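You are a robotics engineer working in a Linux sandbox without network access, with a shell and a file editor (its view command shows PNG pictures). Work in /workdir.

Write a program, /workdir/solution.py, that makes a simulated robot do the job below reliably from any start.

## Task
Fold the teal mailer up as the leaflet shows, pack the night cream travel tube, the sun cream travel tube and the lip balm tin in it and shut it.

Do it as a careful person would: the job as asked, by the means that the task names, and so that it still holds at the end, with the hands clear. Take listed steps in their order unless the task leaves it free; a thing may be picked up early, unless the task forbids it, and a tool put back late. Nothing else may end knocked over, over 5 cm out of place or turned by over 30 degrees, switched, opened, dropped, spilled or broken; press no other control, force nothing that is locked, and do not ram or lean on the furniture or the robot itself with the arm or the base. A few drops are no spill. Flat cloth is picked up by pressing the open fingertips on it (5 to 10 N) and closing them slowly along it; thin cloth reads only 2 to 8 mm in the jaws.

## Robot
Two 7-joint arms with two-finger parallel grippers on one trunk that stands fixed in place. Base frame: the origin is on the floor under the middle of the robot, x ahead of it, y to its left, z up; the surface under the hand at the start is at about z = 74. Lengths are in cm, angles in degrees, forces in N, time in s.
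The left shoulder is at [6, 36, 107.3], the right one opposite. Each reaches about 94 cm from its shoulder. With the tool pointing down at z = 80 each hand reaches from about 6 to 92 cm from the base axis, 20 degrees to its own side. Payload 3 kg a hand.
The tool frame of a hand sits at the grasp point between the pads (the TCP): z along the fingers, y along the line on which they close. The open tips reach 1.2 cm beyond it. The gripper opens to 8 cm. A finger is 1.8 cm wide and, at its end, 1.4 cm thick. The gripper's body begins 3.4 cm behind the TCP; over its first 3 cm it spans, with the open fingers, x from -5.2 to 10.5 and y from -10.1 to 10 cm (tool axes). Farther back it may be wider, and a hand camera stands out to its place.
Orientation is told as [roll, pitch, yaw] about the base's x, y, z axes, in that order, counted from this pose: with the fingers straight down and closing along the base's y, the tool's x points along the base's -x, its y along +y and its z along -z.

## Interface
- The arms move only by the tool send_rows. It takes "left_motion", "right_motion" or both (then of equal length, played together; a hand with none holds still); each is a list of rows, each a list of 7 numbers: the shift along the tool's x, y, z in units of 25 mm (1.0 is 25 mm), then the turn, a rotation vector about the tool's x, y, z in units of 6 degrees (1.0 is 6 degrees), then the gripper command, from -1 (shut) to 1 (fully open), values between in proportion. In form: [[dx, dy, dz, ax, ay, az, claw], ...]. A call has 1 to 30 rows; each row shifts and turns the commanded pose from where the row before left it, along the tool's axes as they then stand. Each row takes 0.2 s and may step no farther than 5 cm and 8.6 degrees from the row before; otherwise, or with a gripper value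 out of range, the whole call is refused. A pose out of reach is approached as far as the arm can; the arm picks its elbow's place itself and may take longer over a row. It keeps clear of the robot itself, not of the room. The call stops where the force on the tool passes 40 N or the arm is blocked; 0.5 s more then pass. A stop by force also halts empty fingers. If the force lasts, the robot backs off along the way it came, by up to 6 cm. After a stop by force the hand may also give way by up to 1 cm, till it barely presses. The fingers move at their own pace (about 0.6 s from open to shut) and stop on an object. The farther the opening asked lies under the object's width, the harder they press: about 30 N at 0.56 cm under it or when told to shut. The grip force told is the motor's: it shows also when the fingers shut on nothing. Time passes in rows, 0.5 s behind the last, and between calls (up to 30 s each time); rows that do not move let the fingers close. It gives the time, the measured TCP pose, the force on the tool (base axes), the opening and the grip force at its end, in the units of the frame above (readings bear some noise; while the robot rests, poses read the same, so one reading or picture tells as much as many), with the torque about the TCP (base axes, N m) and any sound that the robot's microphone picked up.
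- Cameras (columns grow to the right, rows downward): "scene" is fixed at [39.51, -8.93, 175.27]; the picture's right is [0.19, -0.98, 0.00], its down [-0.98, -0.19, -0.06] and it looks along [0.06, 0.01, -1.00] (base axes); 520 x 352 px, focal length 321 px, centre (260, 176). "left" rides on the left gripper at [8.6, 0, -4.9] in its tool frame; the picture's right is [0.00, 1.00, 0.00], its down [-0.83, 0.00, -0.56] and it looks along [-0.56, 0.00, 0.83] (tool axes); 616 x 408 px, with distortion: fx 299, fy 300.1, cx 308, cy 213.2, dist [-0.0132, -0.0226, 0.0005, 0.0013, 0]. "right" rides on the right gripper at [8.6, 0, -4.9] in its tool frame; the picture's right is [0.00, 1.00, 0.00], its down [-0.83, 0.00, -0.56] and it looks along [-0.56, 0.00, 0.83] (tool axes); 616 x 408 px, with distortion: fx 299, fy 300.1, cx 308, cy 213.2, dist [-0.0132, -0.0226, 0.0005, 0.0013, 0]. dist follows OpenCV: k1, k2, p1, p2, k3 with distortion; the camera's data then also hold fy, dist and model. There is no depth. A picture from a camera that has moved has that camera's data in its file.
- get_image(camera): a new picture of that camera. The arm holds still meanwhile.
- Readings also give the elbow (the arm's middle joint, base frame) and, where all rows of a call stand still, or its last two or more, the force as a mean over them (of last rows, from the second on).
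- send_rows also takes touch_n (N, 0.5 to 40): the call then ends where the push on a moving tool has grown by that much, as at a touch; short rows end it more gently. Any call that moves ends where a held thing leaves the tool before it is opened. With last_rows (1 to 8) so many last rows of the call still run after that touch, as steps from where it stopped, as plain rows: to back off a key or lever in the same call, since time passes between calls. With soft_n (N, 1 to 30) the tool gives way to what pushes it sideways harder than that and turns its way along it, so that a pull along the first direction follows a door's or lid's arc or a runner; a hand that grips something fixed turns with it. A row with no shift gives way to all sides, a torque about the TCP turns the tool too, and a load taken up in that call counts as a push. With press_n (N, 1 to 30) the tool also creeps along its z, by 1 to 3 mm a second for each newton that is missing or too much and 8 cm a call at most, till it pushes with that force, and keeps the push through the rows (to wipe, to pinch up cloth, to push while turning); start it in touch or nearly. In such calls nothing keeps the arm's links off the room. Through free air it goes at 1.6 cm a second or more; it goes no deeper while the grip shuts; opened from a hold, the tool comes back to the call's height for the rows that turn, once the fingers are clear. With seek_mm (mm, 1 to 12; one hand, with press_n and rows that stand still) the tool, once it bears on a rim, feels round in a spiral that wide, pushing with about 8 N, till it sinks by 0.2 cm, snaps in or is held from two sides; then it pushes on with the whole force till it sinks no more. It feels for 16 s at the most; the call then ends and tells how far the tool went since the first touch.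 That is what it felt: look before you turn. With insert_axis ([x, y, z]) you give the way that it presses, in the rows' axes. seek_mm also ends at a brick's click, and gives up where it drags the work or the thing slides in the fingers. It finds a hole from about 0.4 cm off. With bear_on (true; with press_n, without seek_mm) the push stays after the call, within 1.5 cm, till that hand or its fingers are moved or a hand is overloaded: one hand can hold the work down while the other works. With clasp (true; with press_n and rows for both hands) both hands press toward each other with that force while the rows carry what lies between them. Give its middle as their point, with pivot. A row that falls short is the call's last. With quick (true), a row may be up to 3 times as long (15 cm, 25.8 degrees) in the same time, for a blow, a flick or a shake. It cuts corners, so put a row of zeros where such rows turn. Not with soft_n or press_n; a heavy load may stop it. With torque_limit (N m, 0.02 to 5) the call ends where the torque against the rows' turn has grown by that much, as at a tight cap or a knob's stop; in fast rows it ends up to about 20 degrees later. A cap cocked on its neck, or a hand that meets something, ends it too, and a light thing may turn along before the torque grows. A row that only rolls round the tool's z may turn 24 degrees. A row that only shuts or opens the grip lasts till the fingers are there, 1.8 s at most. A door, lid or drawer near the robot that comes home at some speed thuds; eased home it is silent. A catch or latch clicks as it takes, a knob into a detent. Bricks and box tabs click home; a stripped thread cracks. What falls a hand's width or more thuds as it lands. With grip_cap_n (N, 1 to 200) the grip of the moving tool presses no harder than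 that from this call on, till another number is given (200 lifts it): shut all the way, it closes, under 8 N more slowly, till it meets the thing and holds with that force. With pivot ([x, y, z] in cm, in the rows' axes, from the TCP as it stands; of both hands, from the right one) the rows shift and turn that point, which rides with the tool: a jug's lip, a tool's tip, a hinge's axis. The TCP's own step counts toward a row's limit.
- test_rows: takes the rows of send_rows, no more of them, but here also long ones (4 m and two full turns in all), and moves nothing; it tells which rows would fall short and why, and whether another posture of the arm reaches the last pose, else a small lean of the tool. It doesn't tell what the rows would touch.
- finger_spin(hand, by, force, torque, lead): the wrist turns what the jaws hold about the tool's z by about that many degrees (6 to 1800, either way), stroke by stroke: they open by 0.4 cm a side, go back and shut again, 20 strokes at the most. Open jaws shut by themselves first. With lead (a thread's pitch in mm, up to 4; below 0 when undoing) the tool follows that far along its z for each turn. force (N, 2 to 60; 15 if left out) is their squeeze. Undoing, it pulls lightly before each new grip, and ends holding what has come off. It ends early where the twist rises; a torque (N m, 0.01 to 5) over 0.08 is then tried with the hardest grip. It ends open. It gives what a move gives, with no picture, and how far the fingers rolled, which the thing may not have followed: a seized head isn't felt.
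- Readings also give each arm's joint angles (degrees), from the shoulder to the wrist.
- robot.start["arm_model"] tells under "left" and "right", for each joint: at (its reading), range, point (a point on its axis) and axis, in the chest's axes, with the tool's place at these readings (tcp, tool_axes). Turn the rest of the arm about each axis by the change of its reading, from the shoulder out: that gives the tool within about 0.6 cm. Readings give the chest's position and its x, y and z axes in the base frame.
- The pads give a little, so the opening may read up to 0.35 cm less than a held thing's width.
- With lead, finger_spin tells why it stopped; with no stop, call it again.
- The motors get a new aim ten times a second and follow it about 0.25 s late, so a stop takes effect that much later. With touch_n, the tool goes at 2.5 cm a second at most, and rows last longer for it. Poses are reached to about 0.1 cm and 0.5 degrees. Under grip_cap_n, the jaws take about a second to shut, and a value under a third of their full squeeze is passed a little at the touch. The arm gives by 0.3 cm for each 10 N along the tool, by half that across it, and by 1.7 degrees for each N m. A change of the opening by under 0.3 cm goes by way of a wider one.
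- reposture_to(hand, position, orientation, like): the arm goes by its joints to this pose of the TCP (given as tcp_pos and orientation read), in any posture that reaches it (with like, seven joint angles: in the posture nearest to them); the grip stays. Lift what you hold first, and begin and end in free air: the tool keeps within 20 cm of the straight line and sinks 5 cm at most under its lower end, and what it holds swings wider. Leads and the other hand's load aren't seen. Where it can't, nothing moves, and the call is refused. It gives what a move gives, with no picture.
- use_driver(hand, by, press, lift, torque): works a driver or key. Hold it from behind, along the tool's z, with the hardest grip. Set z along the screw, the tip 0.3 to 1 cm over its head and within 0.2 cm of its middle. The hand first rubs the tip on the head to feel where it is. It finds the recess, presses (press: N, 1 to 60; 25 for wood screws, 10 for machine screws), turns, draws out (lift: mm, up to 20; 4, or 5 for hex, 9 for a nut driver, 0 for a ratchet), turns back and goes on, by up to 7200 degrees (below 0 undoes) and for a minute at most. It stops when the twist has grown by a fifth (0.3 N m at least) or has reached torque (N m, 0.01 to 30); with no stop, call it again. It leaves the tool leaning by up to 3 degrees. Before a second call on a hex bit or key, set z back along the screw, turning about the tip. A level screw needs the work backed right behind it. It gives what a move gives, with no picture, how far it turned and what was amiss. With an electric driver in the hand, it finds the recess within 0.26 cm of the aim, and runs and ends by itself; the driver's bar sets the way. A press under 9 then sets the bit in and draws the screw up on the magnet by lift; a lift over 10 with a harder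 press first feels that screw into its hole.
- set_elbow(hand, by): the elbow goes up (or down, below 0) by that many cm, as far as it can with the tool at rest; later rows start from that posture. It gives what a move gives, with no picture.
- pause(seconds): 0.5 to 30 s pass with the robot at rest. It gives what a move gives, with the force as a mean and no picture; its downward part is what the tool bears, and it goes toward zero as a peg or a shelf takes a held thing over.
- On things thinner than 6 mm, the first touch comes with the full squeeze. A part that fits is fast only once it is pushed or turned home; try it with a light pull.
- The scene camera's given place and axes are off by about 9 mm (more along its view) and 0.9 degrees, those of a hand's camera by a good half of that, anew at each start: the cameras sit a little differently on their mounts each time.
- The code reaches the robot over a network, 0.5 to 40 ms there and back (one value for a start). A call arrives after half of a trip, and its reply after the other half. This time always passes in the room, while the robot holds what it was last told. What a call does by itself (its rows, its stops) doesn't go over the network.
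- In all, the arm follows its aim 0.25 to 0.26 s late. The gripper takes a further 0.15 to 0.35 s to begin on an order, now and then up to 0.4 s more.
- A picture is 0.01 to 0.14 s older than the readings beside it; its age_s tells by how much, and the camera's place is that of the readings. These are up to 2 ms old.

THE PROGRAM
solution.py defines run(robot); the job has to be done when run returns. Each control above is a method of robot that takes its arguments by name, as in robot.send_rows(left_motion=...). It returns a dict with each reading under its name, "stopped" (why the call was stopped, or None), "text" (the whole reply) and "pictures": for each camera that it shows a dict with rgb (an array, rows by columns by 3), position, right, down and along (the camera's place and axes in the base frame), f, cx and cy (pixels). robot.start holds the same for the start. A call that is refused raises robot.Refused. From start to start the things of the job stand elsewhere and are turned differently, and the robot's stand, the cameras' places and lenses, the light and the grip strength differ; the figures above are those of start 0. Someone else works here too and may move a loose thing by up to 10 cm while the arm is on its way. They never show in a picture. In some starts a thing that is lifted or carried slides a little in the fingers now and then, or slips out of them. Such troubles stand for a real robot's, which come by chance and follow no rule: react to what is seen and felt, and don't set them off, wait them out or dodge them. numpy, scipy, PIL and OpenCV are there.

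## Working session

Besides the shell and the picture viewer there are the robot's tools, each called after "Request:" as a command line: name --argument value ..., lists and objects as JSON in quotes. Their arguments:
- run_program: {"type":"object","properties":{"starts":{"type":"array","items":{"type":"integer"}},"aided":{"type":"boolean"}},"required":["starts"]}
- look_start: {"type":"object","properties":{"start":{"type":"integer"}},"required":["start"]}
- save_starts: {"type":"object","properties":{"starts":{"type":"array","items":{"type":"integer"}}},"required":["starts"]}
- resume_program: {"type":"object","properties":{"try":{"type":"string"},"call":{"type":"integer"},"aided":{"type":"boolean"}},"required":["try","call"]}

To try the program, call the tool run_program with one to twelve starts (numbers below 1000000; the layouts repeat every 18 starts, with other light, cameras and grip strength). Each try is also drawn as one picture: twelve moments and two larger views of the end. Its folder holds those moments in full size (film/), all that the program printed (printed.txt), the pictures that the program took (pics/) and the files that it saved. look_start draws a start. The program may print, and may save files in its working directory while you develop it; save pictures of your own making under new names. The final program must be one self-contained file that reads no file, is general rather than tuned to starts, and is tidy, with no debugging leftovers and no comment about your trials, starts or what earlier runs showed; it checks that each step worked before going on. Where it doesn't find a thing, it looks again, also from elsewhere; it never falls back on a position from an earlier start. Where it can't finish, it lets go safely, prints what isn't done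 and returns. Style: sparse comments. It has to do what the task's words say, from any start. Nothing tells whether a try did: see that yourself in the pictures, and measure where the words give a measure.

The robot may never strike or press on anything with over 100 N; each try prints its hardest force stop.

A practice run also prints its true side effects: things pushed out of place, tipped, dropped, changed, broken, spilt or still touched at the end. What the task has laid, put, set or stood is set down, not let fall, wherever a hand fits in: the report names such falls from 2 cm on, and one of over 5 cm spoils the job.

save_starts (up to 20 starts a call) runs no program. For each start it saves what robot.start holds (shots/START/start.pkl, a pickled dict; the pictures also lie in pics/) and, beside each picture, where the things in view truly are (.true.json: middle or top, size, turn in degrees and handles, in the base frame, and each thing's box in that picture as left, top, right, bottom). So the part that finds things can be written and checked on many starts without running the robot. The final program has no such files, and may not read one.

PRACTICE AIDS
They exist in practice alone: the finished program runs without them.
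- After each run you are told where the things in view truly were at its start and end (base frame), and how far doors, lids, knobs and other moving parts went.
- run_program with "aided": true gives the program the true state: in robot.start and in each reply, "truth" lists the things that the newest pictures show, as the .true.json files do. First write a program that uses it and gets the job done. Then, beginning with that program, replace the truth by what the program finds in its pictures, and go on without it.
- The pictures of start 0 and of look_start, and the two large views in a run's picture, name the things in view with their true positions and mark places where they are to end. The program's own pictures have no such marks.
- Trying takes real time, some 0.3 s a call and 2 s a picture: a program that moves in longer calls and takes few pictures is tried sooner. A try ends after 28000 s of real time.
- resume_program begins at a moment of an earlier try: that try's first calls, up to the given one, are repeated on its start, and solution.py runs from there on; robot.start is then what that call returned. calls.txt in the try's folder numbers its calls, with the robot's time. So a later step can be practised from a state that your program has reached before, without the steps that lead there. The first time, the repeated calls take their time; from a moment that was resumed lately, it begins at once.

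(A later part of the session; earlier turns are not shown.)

```bash
cd /workdir && for s in 32 35 33; do Q=1 dev/L 066 $s 'seat:(held|pressed|seated)|heard|== the (right|left) side|braced' 120 | sed '/== the left/,$d' | sed -E 's/ g[0-9.]+//; s/seat://'; done
```

```text
## 066_start32 472 921.9 s get_image
== the right side wall t=386
[218] braced l:[-8.1 3.5 5.1] f[-2.4 2. 15.9] w6.75 M[54.9, -0.1, 74.1],-90.0,0 F=89 B=92 rbe=88
[229] held tip[8.96 -1.39 1.52] f[0.1 1.2 0.3] w0.92 o90.0 t68.9 i111.1 x=8.70
[230] pressed tip[8.96 -1.28 1.34] f[3.7 -5.6 12.5] w0.95 o90.0 t68.9 i110.8 x=8.67
[232] seated tip[8.91 -1.28 1.34] f[1.2 -6.5 18.] w1.36 o89.7 t70.1 i106.3 x=8.35
[237] held tip[9.02 -1.45 1.8] f[-3. 0.5 -0.2] w0.98 o90.2 t66.3 i113.6 x=8.70
[238] pressed tip[9.02 -1.32 1.34] f[1. -3.4 15.3] w0.98 o90.0 t68.4 i111.6 x=8.70
[240] seated tip[8.94 -1.27 1.33] f[1. -4.5 17.8] w1.35 o89.7 t70.2 i106.2 x=8.35
[245] held tip[9.1 -1.4 1.92] f[-2.2 0.2 -0.5] w1.05 o90.1 t66.3 i113.3 x=8.67
[246] pressed tip[9.12 -1.3 1.33] f[1.4 -2.7 13.8] w1.04 o90.0 t69.0 i110.6 x=8.66
[248] seated tip[9.04 -1.3 1.32] f[3. -6.9 17.7] w1.39 o89.9 t69.5 i107.3 x=8.39
[253] held tip[9.08 -1.44 1.72] f[1.3 -2. 0.8] w0.96 o90.2 t66.0 i113.8 x=8.69
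[254] pressed tip[9.12 -1.4 1.35] f[1.9 -2.5 12.8] w0.97 o90.1 t68.1 i111.8 x=8.69
[256] seated tip[9.03 -1.37 1.32] f[1. -7.2 16.1] w1.33 o89.7 t70.2 i106.3 x=8.36
[261] held tip[9.06 -1.52 1.8] f[1.8 0.2 -0.3] w0.95 o90.2 t66.1 i113.8 x=8.70
[262] pressed tip[9.07 -1.4 1.34] f[5.1 -4.1 13.6] w0.96 o90.1 t68.2 i111.4 x=8.66
[264] seated tip[9.01 -1.37 1.32] f[3.1 -6. 15.5] w1.36 o89.9 t69.6 i107.1 x=8.38
== the right side wall t=541
[283] braced l:[-8.1 3.4 5.1] f[-1.3 0.4 15.3] w6.75 M[54.9, -0.2, 74.1],-91.0,0 F=89 B=89 ri=68
[293] held tip[9.13 -1.44 1.87] f[0.1 -0.2 -0.8] w0.94 o90.4 t62.0 i117.7 x=8.70
[294] pressed tip[9.11 -1.35 1.28] f[1.7 -3.7 13.9] w0.96 o89.8 t74.9 i105.1 x=8.67
 (296) heard: click, click
[296] seated tip[8.95 -1.28 1.17] f[0.6 -3.8 17.4] w1.36 o90.5 t84.9 i95.5 x=8.69
## 066_start35 407 844.0 s get_image
== the right side wall t=447
[248] braced l:[-8.1 3.4 5.1] f[-5.3 1.9 16.6] w6.77 M[54.1, 0.1, 74.1],-90.0,0 F=89 B=92 rbe=88 lw=-3
[259] held tip[9.16 -1.65 1.87] f[3.4 0.2 0.9] w0.91 o90.0 t68.9 i111.1 x=8.70
[260] pressed tip[9.12 -1.55 1.39] f[6.9 -4.8 12.8] w0.96 o90.0 t68.2 i111.4 x=8.66
[262] seated tip[9. -1.47 1.35] f[4.3 -2.9 17.5] w1.36 o89.9 t69.3 i106.4 x=8.28
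[267] held tip[9.12 -1.53 1.88] f[-0. -1.6 0.4] w0.95 o90.2 t66.4 i113.5 x=8.70
[268] pressed tip[9.13 -1.37 1.37] f[4.7 -5.4 15.4] w0.95 o90.1 t67.9 i112.1 x=8.70
[270] seated tip[9.06 -1.35 1.33] f[3.4 -5.1 16.6] w1.30 o89.8 t69.8 i107.0 x=8.39
[275] held tip[9.05 -1.55 1.8] f[-0.6 0.5 -0.1] w1.01 o90.0 t66.1 i112.3 x=8.55
[276] pressed tip[9.04 -1.45 1.36] f[2.1 -2.1 13.] w1.03 o89.9 t69.4 i108.9 x=8.53
[278] seated tip[8.95 -1.44 1.36] f[1.5 -6.1 17.6] w1.37 o89.7 t70.4 i105.1 x=8.26
[283] held tip[9.13 -1.5 1.74] f[-0.2 1.3 0.4] w0.91 o90.1 t66.6 i113.3 x=8.70
[284] pressed tip[9.13 -1.5 1.72] f[3.2 -3.6 14.2] w0.91 o90.2 t66.6 i113.3 x=8.70
[286] seated tip[9.07 -1.38 1.34] f[2.5 -5.1 17.5] w1.42 o89.7 t70.1 i106.4 x=8.36
[291] held tip[9.09 -1.48 1.82] f[1.8 1.8 -0.2] w0.93 o90.2 t66.3 i113.6 x=8.70
[292] pressed tip[9.08 -1.4 1.38] f[5.9 -2.5 12.7] w0.93 o90.1 t67.7 i112.2 x=8.69
[294] seated tip[9.02 -1.37 1.33] f[3.2 -7.8 17.9] w1.34 o89.8 t70.1 i106.6 x=8.37
== the right side wall t=603
[314] braced l:[-8.1 3.2 5.2] f[-2.7 -2.9 16.6] w6.75 M[54.2, -0.1, 74.1],-91.0,0 F=90 B=87 ri=67
[324] held tip[9.09 -1.52 1.51] f[-1.2 0.1 -0.1] w0.92 o90.2 t64.7 i115.1 x=8.70
[325] pressed tip[9.1 -1.48 1.32] f[1.8 -5.1 14.4] w0.96 o89.8 t74.8 i105.4 x=8.69
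 (327) heard: click, click
[327] seated tip[8.95 -1.46 1.16] f[1. -7.5 18.1] w1.35 o90.5 t87.3 i93.2 x=8.70
## 066_start33 385 747.3 s get_image
== the right side wall t=333
[190] braced l:[-8.1 3.5 5.1] f[-1.3 2.5 15.2] w6.77 M[53.9, 0.1, 74.1],-90.0,0 F=89 B=92 rbe=88 lw=-2
[201] held tip[9.13 -1.49 1.81] f[0.3 -0.2 -0.4] w0.94 o90.0 t68.8 i111.2 x=8.70
[202] pressed tip[9.12 -1.39 1.39] f[2.2 -1.8 12.9] w0.94 o90.1 t68.0 i111.9 x=8.69
[204] seated tip[9.07 -1.42 1.34] f[0.6 -6.6 18.5] w1.33 o89.7 t69.8 i106.7 x=8.36
[209] held tip[9.13 -1.5 1.83] f[2.5 0.1 0.3] w0.93 o90.2 t66.1 i113.7 x=8.69
[210] pressed tip[9.12 -1.41 1.39] f[4.3 -1.8 13.1] w0.95 o90.1 t67.5 i112.1 x=8.66
[212] seated tip[9.06 -1.41 1.37] f[1.6 -7.3 17.8] w1.35 o89.8 t69.6 i106.9 x=8.36
[217] held tip[9.12 -1.57 1.75] f[2.4 -1.8 -0.8] w0.90 o90.2 t66.4 i113.5 x=8.70
[218] pressed tip[8.99 -1.47 1.35] f[2.7 -4.1 15.] w1.23 o89.6 t69.8 i105.9 x=8.28
[220] seated tip[8.97 -1.41 1.36] f[1.6 -5.3 18.] w1.29 o89.7 t70.1 i105.5 x=8.27
[225] held tip[9.11 -1.49 1.81] f[0.8 -0.1 0.3] w0.93 o90.2 t64.4 i115.4 x=8.70
 (226) heard: click, click
[226] pressed tip[9.06 -1.41 1.25] f[2.6 -2.8 13.1] w1.02 o89.9 t80.2 i99.3 x=8.61
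[228] seated tip[8.93 -1.38 1.16] f[1. -4.1 18.1] w1.37 o90.5 t87.9 i92.6 x=8.70
```

```bash
cd /workdir && wc -l src/*.py && cat dev/b dev/t.py dev/common.py dev/aid.py dev/ed.py
```

```text
  236 src/10_core.py
   39 src/20_model.py
  191 src/30_vision.py
  105 src/35_things.py
   93 src/40_slide.py
  109 src/50_walls.py
   22 src/60_ears.py
   98 src/70_sides.py
   52 src/75_pack.py
   72 src/80_lid.py
  411 src/90_job.py
 1428 total
#!/bin/bash
cd /workdir; cat src/*.py dev/aid.py dev/common.py ${1:-dev/t.py} > solution.py; python3 -m py_compile solution.py
_until=Job.until
Job.until=lambda s,w,d,a,tries=2:_until(s,w,d,a,tries if 'push' in w or 'clear' in w else 3)
TN={'lip balm tin':'lip balm tin','sun cream tube':'sun cream travel tube','night cream tube':'night cream travel tube'}
def tname(n):
    if isinstance(n,str): return {'front':'front wall','back':'back wall','lid':'lid','tuck':'tuck flap'}[n]
    return ('right ' if n[1]>0 else 'left ')+{'outer':'outer wall','top':'wall top','inner':'inner wall','wing':'lid wing'}.get(n[0],n[0])
def report(J,tag):
    b=J.box; t=things(J.H); out=f"[{J.H.n}] {tag} {b.origin[:2].round(1)} {b.yaw:.1f} fit{b.fit:.2f} mis{getattr(b,'misfit',0):.3f}"
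    if 'teal mailer' in t:
        m=t['teal mailer']; out+=f" err{(b.origin-m['centre'])[:2].round(1)} {wrap(b.yaw-m['yaw']):.1f}"+(f" TILT{m['tilt']}" if m['tilt']>1 else '')
    for n in J.creases: out+=f" {SHORT[tname(n)]}={b.angle(n):.0f}/{t.get('teal mailer '+tname(n),{}).get('now',np.nan):.0f}"
    log(out)
    import pickle; J.looks=getattr(J,'looks',[])+[dict(n=J.H.n,origin=b.origin,yaw=b.yaw,angles=b.angles,creases=J.creases,truth=t)]
    pickle.dump(dict(fixes=J.fixes,looks=J.looks,z=J.z,items={n:(i.origin,i.yaw) for n,i in J.items.items()},packed=J.packed,edge=J.table.edge.origin),open('state.pkl','wb'))
def report_item(J,name):
    i=J.items[name]; t=things(J.H).get(TN[name]); out=f"[{J.H.n}] {name[:5]} at {i.origin[:2].round(1)} {i.yaw:.0f} like{i.likeness:.2f}"
    if t: out+=f" err{i.local([*t['centre'][:2],0])[:2].round(1)}"+(f" {wrap(i.yaw-t['yaw']+90):.0f}" if 'tube' in name else '')
    log(out)
def held(J,h,name,tag):
    H=J.H
    t=things(H).get(TN[name]); p,R=H.pose(h); out=f"[{H.n}] {name[:5]} {tag} w{H.width(h):.2f} fz{H.force(h)[2]:.1f}"
    if t: out+=f" inhand{(R.T@(t['centre']-p)).round(1)} tilt{t['tilt']:.0f}"+(f" box{J.box.local(t['centre']).round(1)}" if tag in('in','left') else '')
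    log(out)

def resumed(robot,run,n,packed=(),look=True):
    import pickle,types
    S=pickle.load(open(f'/workdir/runs/{run}/state.pkl','rb')); J=Job(robot); J.H.n=n
    for h in SIDE: J.fixes[h][:]=S['fixes'][h]
    L=[l for l in S['looks'] if l['n']<=n][-1]; J.z=S['z']; J.box=Frame(L['origin'],L['yaw'],L['angles']); J.box.fit=1; J.creases=L['creases']
    J.items={k:Frame(*v) for k,v in S['items'].items()}; J.packed=set(packed); J.table=types.SimpleNamespace(edge=Frame(S['edge'],0))
    J.home=Frame((max(54,S['edge'][0]+9),0,J.z),-90); J.survey=lambda:None; J.clear_items=lambda g:None
    if look: J.look()
    return J
def finish(J,f=None):
    try: (f or J.work)(); log('DONE t=%.0f'%J.H.read['time_s'])
    except (GiveUp,Trouble) as e: log('GIVE UP',e)
# ---- development aids
np.set_printoptions(precision=2, suppress=True, linewidth=200)
N0 = 0; Hands.n = 0
LOG = open('log.txt', 'w')
def log(*a): print(*a, file=LOG, flush=True)
SHORT = {'front wall':'F','back wall':'B','lid':'L','tuck flap':'T','left front ear':'lfe','right front ear':'rfe','left back ear':'lbe','right back ear':'rbe',
 'left outer wall':'lo','left wall top':'lt','left inner wall':'li','right outer wall':'ro','right wall top':'rt','right inner wall':'ri','left lid wing':'lw','right lid wing':'rw'}
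def things(H):
    t = H.read.get('truth') or []
    if isinstance(t, dict): t = t.get('things', t)
    return {x['name']: x for x in t}
def true_box(H):
    m = things(H)['teal mailer']; return Frame([*m['centre'][:2], 74.0], m['yaw'])
def st(H, tag='', M=None, show=('left', 'right'), pt=TIP):
    t = things(H); out = f"[{getattr(H,'n',N0)}] {tag}"
    M = M or Frame([0, 0, 74], 0)
    for h in show:
        out += f" {h[0]}:{np.round(M.local(H.point(h, pt)),1)} f{np.round(H.force(h)@M.R,1)} w{H.width(h):.2f}"
    if 'teal mailer' in t: m = t['teal mailer']; out += f" M{m['centre']},{m['yaw']:.1f},{m['tilt']:.0f}"
    out += ' ' + ' '.join(f"{v}={t['teal mailer '+k]['now']:.0f}" for k, v in SHORT.items() if 'teal mailer '+k in t and abs(t['teal mailer '+k]['now']) > 1.5)
    log(out)
ARM={'left': {'at': [6.18, -19.6, 7.76, 139.62, 3.01, 59.86, 12.01], 'point': [[6.0, 36.0, 0.0], [6.0, 36.0, 0.0], [-4.54, 37.14, 29.77], [3.0, 35.21, 32.51], [39.43, 27.03, 20.35], [39.43, 27.03, 20.35], [48.04, 25.2, 9.65]], 'axis': [[0.0, 0.0, -1.0], [0.1077, 0.9942, 0.0], [0.3336, -0.0361, -0.942], [0.2331, 0.9714, 0.0453], [-0.8459, 0.1796, 0.5023], [0.2076, 0.9782, -0.0001], [0.0002, 0.0, 1.0]]}, 'right': {'at': [7.69, -3.58, 4.97, 124.08, 0.36, 59.49, 12.44], 'point': [[6.0, -36.0, 0.0], [6.0, -36.0, 0.0], [4.04, -36.26, 31.54], [12.08, -34.46, 32.05], [48.46, -26.36, 19.66], [48.46, -26.36, 19.66], [57.05, -24.46, 8.96]], 'axis': [[0.0, 0.0, 1.0], [-0.1338, 0.991, 0.0], [-0.0619, -0.0084, 0.9981], [-0.219, 0.9757, -0.0054], [0.8412, 0.186, -0.5078], [-0.2159, 0.9764, 0.0], [-0.0001, 0.0, -1.0]]}}
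def spheres(H,h):
    m=ARM[h]; q=np.array(H.read[h+'_joint angles'])-m['at']; R=np.eye(3); t=np.zeros(3); P=[];A=[]
    for a,p,d in zip(np.array(m['axis']),np.array(m['point']),q):
        P.append(R@p+t+[0,0,107.3]); A.append(R@a); T=rot(a,d); R,t=R@T,t+R@(p-T@p)
    w=P[5]; inn=-SIDE[h]*A[5]; back=unit(P[3]-w); p,Rt=H.pose(h); up=-Rt[:,2]; f=p+10*up
    S=[('l5',w+7.2*inn,5.8),('l6',w-1*inn,5.2),('l6',f+10.7*up+1*up,4.8),('l6',f+14.5*up,4.5),('l7',f+4*up,4.6),('elb',P[3],7.5)]
    S+=[('fin',w+9*inn+k*back,3) for k in(6,10,14)]+[('fore',w+k*back+(3 if k<20 else 0)*inn,5.5) for k in(18,24,30)]
    S+=[('body',p+Rt@[0,y,z],2.6) for y in(-7.8,-4,0,4,7.8) for z in(-5.8,-8)]+[('blk',p+Rt@[-3.6,0,-6.5],2),('cam',p+Rt@[8.7,0,-5.6],2.3),('cam',p+Rt@[5,0,-9],1.5)]
    S+=[('fing',p+Rt@[0,s*(H.width(h)/2+.7),z],.9) for s in(1,-1) for z in(.4,-1,-2.5)]
    return S
def gap(H):
    return min((norm(a[1]-b[1])-a[2]-b[2],a[0],b[0]) for a in spheres(H,'left') for b in spheres(H,'right'))
_call = Hands.call
def call(self, name, **args):
    r = _call(self, name, **args); self.n = getattr(self, 'n', N0) + 1
    ex = [l[:300] for l in r['text'].split('\n') if name != 'get_image' and not l.startswith(('left_', 'right_', 'time_s', 'chest', 'taken', 'stops so')) and 'joints allow' not in l and l.strip()]
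    g=gap(self)
    if g[0]<.45 and name!='get_image': ex.append('ARMS gap %.1f %s %s'%g)
    if any('reach' in e or 'ARMS' in e for e in ex): ex.append('q '+' '.join(str(np.round(self.read[h+'_joint angles']).astype(int).tolist()).replace(' ','') for h in SIDE))
    if ex: log(f'  ({self.n})', ' | '.join(ex))
    return r
Hands.call = call
def sw(H,tag,box,h):
    t=things(H); g=lambda k:t.get(f'teal mailer {h} '+k,{}).get('now',np.nan); o,p,i=g('outer wall'),g('wall top'),g('inner wall')
    x=9.33+5.49*cos(o)+.68*cos(o+p)+5.5*cos(o+p+i)
    log(f"[{H.n}] seat:{tag} tip{box.local(H.point(h)).round(2)} f{(H.force(h)@box.R).round(1)} w{H.width(h):.2f} g{H.read[h+'_gripper_force']:.1f} o{o} t{p} i{i} x={x:.2f}")
def sub(p,a,b):
    p=f(p); s=open(p).read(); assert s.count(a)==1,(p,a,s.count(a)); open(p,'w').write(s.replace(a,b))
def span(p,a,b,new):
    p=f(p); s=open(p).read(); i=s.index(a); j=s.index(b,i) if b else len(s); open(p,'w').write(s[:i]+new+s[j:])
def f(p):
    import glob
    return glob.glob(f'/workdir/src/{p}*.py')[0] if '/' not in p else p
```

```bash
cd /workdir && cat src/10_core.py src/20_model.py
```

```text
"""Folds the mailer, packs the three items into it and shuts it. Lengths in cm, angles in degrees."""
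import re
from itertools import product

import cv2
import numpy as np
from scipy.ndimage import map_coordinates
from scipy.optimize import nnls
from scipy.spatial.transform import Rotation
from scipy.stats import siegelslopes

X, Y, Z = np.eye(3)
DOWN = np.diag([-1.0, 1.0, -1.0])
SIDE = {'left': 1, 'right': -1}
OTHER = {'left': 'right', 'right': 'left'}

# Points of the finger ends in the tool frame; the camera is on the side of TRAIL.
TIP = np.array([0, 0, 1.23])
LEAD = np.array([-0.88, 0, 1.23])
TRAIL = np.array([0.88, 0, 1.23])
CAMERA_AT = np.array([8.6, 0, -4.9])
CAMERA_AXES = np.array([[0, -.827, -.562], [1, 0, 0], [0, -.562, .827]])


class Trouble(Exception):
    """A step went wrong; it may be tried again."""


class GiveUp(Exception):
    """The job cannot be finished."""


def vec(*a):
    return np.array(a, float)


def norm(a):
    return float(np.linalg.norm(a))


def unit(a):
    return np.asarray(a, float) / norm(a)


def cos(a):
    return np.cos(np.radians(a))


def sin(a):
    return np.sin(np.radians(a))


def wrap(a):
    return (a + 180) % 360 - 180


def heading(d):
    return float(np.degrees(np.arctan2(d[1], d[0])))


def level(a):
    return vec(cos(a), sin(a), 0)


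def from_rotvec(v):
    return cv2.Rodrigues(np.radians(np.asarray(v, float)))[0]


def rot(axis, deg):
    return from_rotvec(unit(axis) * deg)


def rotvec(R):
    return np.degrees(Rotation.from_matrix(R).as_rotvec())


def lean(out, deg=0, roll=0):
    """Tool axes: camera towards out, wrist leaning that way by deg and sideways by roll."""
    out = unit(out)
    return rot(np.cross(Z, out), deg) @ np.column_stack([out, np.cross(out, Z), -Z]) @ rot(X, roll)


def split(R, hand):
    """A tool orientation as its yaw, within the range of that wrist, and its tilt."""
    axis = np.cross(Z, -R[:, 2])
    tilt = np.zeros(3) if norm(axis) < 1e-9 else unit(axis) * np.degrees(np.arctan2(norm(axis), -R[2, 2]))
    middle = -76 * SIDE[hand]
    return np.r_[middle + wrap(heading(-from_rotvec(-tilt) @ R[:, 0]) - middle), tilt]


def join(q):
    return from_rotvec(q[1:]) @ rot(Z, q[0]) @ DOWN


def eased(p, R, width):
    """Poses that come down on this one ever more slowly."""
    return [(p + z * Z, R, width) for z in (2.6, 1.2, .45, .1, 0)]


class Frame:
    """A level frame; that of the mailer also holds the angles of its creases."""

    def __init__(self, origin, yaw, angles=None):
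        self.origin, self.yaw, self.R = np.array(origin, float), float(wrap(yaw)), rot(Z, yaw)
        self.angles = angles or {}

    def world(self, p):
        return self.origin + np.asarray(p, float) @ self.R.T

    def local(self, p):
        return (np.asarray(p, float) - self.origin) @ self.R

    def put(self, p, R, width=None, point=TIP):
        """The tool pose that brings a point of the tool to p."""
        R = self.R @ R
        return self.world(p) - R @ point, R, width

    def turned(self, about, deg):
        return Frame(about + rot(Z, deg) @ (self.origin - about), self.yaw + deg, self.angles)

    def angle(self, name):
        return self.angles.get(name, 0)

    def moved(self, shift):
        return Frame(self.origin + shift, self.yaw, self.angles)

    def bent(self, angles):
        return Frame(self.origin, self.yaw, {**self.angles, **angles})


class Hands:
    def __init__(self, robot):
        self.robot, self.read = robot, dict(robot.start)
        self.aim = {h: self.pose(h) for h in SIDE}
        self.grip = {h: self.width(h) for h in SIDE}
        self.loads, self.clicks = {}, 0

    def pose(self, h):
        R = Rotation.from_euler('xyz', self.read[h + '_orientation'], degrees=True).as_matrix()
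        return vec(*self.read[h + '_tcp_pos']), R @ DOWN

    def point(self, h, point=TIP):
        p, R = self.pose(h)
        return p + R @ point

    def force(self, h):
        return vec(*self.read[h + '_ft_force'])

    def width(self, h):
        return self.read[h + '_gripper_width']

    def call(self, name, **args):
        try:
            reply = getattr(self.robot, name)(**args)
        except self.robot.Refused as refusal:
            raise Trouble(str(refusal))
        self.read.update(reply)
        self.clicks += reply['text'].count('click')
        return reply

    def plan(self, ways, step, turn):
        """Cuts the ways between poses into steps of one row each."""
        now = {h: (self.aim[h][0], split(self.aim[h][1], h), self.grip[h]) for h in ways}
        steps = {h: [] for h in ways}
        for goals in zip(*ways.values()):
            new = {h: (np.array(p, float), split(R, h), now[h][2] if w is None else w) for h, (p, R, w) in zip(ways, goals)}
            n = max(max(norm(new[h][0] - now[h][0]) / step, norm(new[h][1] - now[h][1]) / turn) for h in ways)
            n = max(1, int(np.ceil(n - 1e-6)))
            for h in ways:
                (p0, q0, _), (p1, q1, w) = now[h], new[h]
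                steps[h] += [(p0 + (p1 - p0) * t, join(q0 + (q1 - q0) * t), w) for t in np.arange(1, n + 1) / n]
            now = new
        return steps

    def rows(self, h, steps):
        rows, (p0, R0) = [], self.aim[h]
        for p, R, w in steps:
            rows.append([*map(float, R0.T @ (p - p0) / 2.5), *map(float, rotvec(R0.T @ R) / 6), float(np.clip(w / 4 - 1, -1, 1))])
            p0, R0 = p, R
        return rows

    def move(self, ways, step=3.0, turn=7.0, miss=3.0, may_stop=False, jolts=2, **options):
        """Plays poses (position, axes, opening) with one hand or both; False if an allowed stop ended them."""
        steps = self.plan(ways, step, turn)
        self.loads = {h: load for h, load in self.loads.items() if h not in ways}
        for i in range(0, len(next(iter(steps.values()))), 30):
            part = {h: steps[h][i:i + 30] for h in ways}
            reply = self.call('send_rows', **{h + '_motion': self.rows(h, part[h]) for h in ways}, **options)
            off = max(norm(self.pose(h)[0] - part[h][-1][0]) for h in ways)
            cut = reply['stopped'] or off > (.4 if 'out of reach' in reply['text'] else 2) and 'press_n' not in options
            for h in ways:
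                self.aim[h], self.grip[h] = self.pose(h) if cut or 'press_n' in options else part[h][-1][:2], part[h][-1][2]
            jolt = re.search(r'row (\d+) \((\w+) hand\): the force on the tool passed', reply['stopped'] or '')
            if jolts and jolt and jolt[2] in self.loads:
                self.aim[jolt[2]] = self.pose(jolt[2])
                self.press(jolt[2], self.loads[jolt[2]])
                rest = {h: steps[h][i + min(int(jolt[1]), len(part[h])) - 1:] for h in ways}
                return self.move(rest, step, turn, miss, may_stop, jolts - 1, **options)
            if reply['stopped'] and not (may_stop or 'touch_n' in options):
                raise Trouble(reply['stopped'])
            if cut and not reply['stopped'] and max(norm(self.aim[h][0] - ways[h][-1][0]) for h in ways) > miss:
                raise Trouble('a pose was out of reach')
            if cut:
                return not reply['stopped']
        return True

    def go(self, h, *poses, **options):
        return self.move({h: poses}, **options)

    def stay(self, hands, rows, width=None, **options):
        hands = [hands] if isinstance(hands, str) else hands
        return self.move({h: [(*self.aim[h], width)] * rows for h in hands}, **options)

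    def press(self, h, force, rows=7, may_stop=False):
        """Presses straight down; the push stays until the hand is moved, and is renewed if a jolt ends it."""
        for last in (False, False, True):
            if self.stay(h, rows, press_n=force, insert_axis=(-self.aim[h][1][2]).tolist(), may_stop=may_stop or not last):
                break
        self.loads[h] = force

    def away(self, shifts, **options):
        """Moves hands off what they touch."""
        self.move({h: [(self.aim[h][0] + d, self.aim[h][1], None)] for h, d in shifts.items()}, miss=np.inf, **options)
        for h in shifts:
            self.aim[h] = self.pose(h)

    def straighten(self, h, p, R):
        """Brings an arm that has wound itself up, or is stuck short of this pose, back to its plain posture."""
        plain = vec(20, -5, -7, 129, 0, 56, -76)
        if norm(self.pose(h)[0] - self.aim[h][0]) > .35 or norm(rotvec(self.pose(h)[1].T @ self.aim[h][1])) > 1.5:
            log('   resync', h, self.pose(h)[0] - self.aim[h][0], rotvec(self.pose(h)[1].T @ self.aim[h][1]))  #DBG
            self.aim[h] = self.pose(h)
        if norm(self.pose(h)[0] - p) > 3 or max(abs(self.read[h + '_joint angles'] - plain)[[0, 2, 4]]) > 40:
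            orientation = Rotation.from_matrix(R @ DOWN).as_euler('xyz', degrees=True)
            self.call('reposture_to', hand=h, position=p.tolist(), orientation=orientation.tolist(), like=plain.tolist())
            self.aim[h] = self.pose(h)


def mirrored(half):
    return half + [(-x, y) for x, y in half[::-1]]


def side_panels(s):
    def part(parent, hinge, outline):
        return parent, (s * hinge, 0), s * X, [(s * x, y) for x, y in outline]

    ear = [(9, 5.9), (14.2, 5.9), (14.2, 9.2), (11.9, 10.8), (9, 10.9)]
    return {('front ear', s): part('front', 9, [(x, -y) for x, y in ear]),
            ('back ear', s): part('back', 9, ear),
            ('outer', s): part('base', 9.33, [(9.33, -5.8), (14.82, -5.8), (14.82, 5.8), (9.33, 5.8)]),
            ('top', s): part(('outer', s), 14.82, [(14.82, -5.4), (15.5, -5.4), (15.5, 5.4), (14.82, 5.4)]),
            ('inner', s): part(('top', s), 15.5, [(15.5, -5.3), (20.8, -5.05), (20.8, 5.05), (15.5, 5.3)]),
            ('wing', s): part('lid', 8.2, [(8.2, 11.2), (10.3, 12.3), (11.65, 13.9), (12.75, 15.9), (12.75, 19.8), (8.2, 21.5)])}


# The flat blank: x to the right, y towards the lid. Each panel: parent, point on its crease, way out from it, outline.
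PANELS = {
    'base': (None, None, None, mirrored([(9.33, -5.65), (9.33, 5.65)])),
    'front': ('base', (0, -5.65), -Y, mirrored([(.01, -10), (.8, -10.35), (1.1, -11.1), (9, -11.1), (9, -5.65)])),
    'back': ('base', (0, 5.65), Y, mirrored([(9, 5.65), (9, 11.15)])),
    'lid': ('back', (0, 11.15), Y, mirrored([(8.2, 11.15), (8.2, 22.1)])),
    'tuck': ('lid', (0, 22.1), Y, mirrored([(7.7, 22.1), (7.7, 25.4), (7.05, 26.35), (6.1, 27)])),
    **side_panels(1), **side_panels(-1)}


def folded(angles):
    """For each panel, the turn and shift that take it from the flat blank to its folded place."""
    places = {}
    for name, (parent, crease, out, _) in PANELS.items():
        R, t = places.get(parent, (np.eye(3), np.zeros(3)))
        if angles.get(name):
            c, turn = vec(*crease, .15), from_rotvec((out[1] * angles[name], -out[0] * angles[name], 0))
            R, t = R @ turn, t + R @ (c - turn @ c)
        places[name] = R, t
    return places
```

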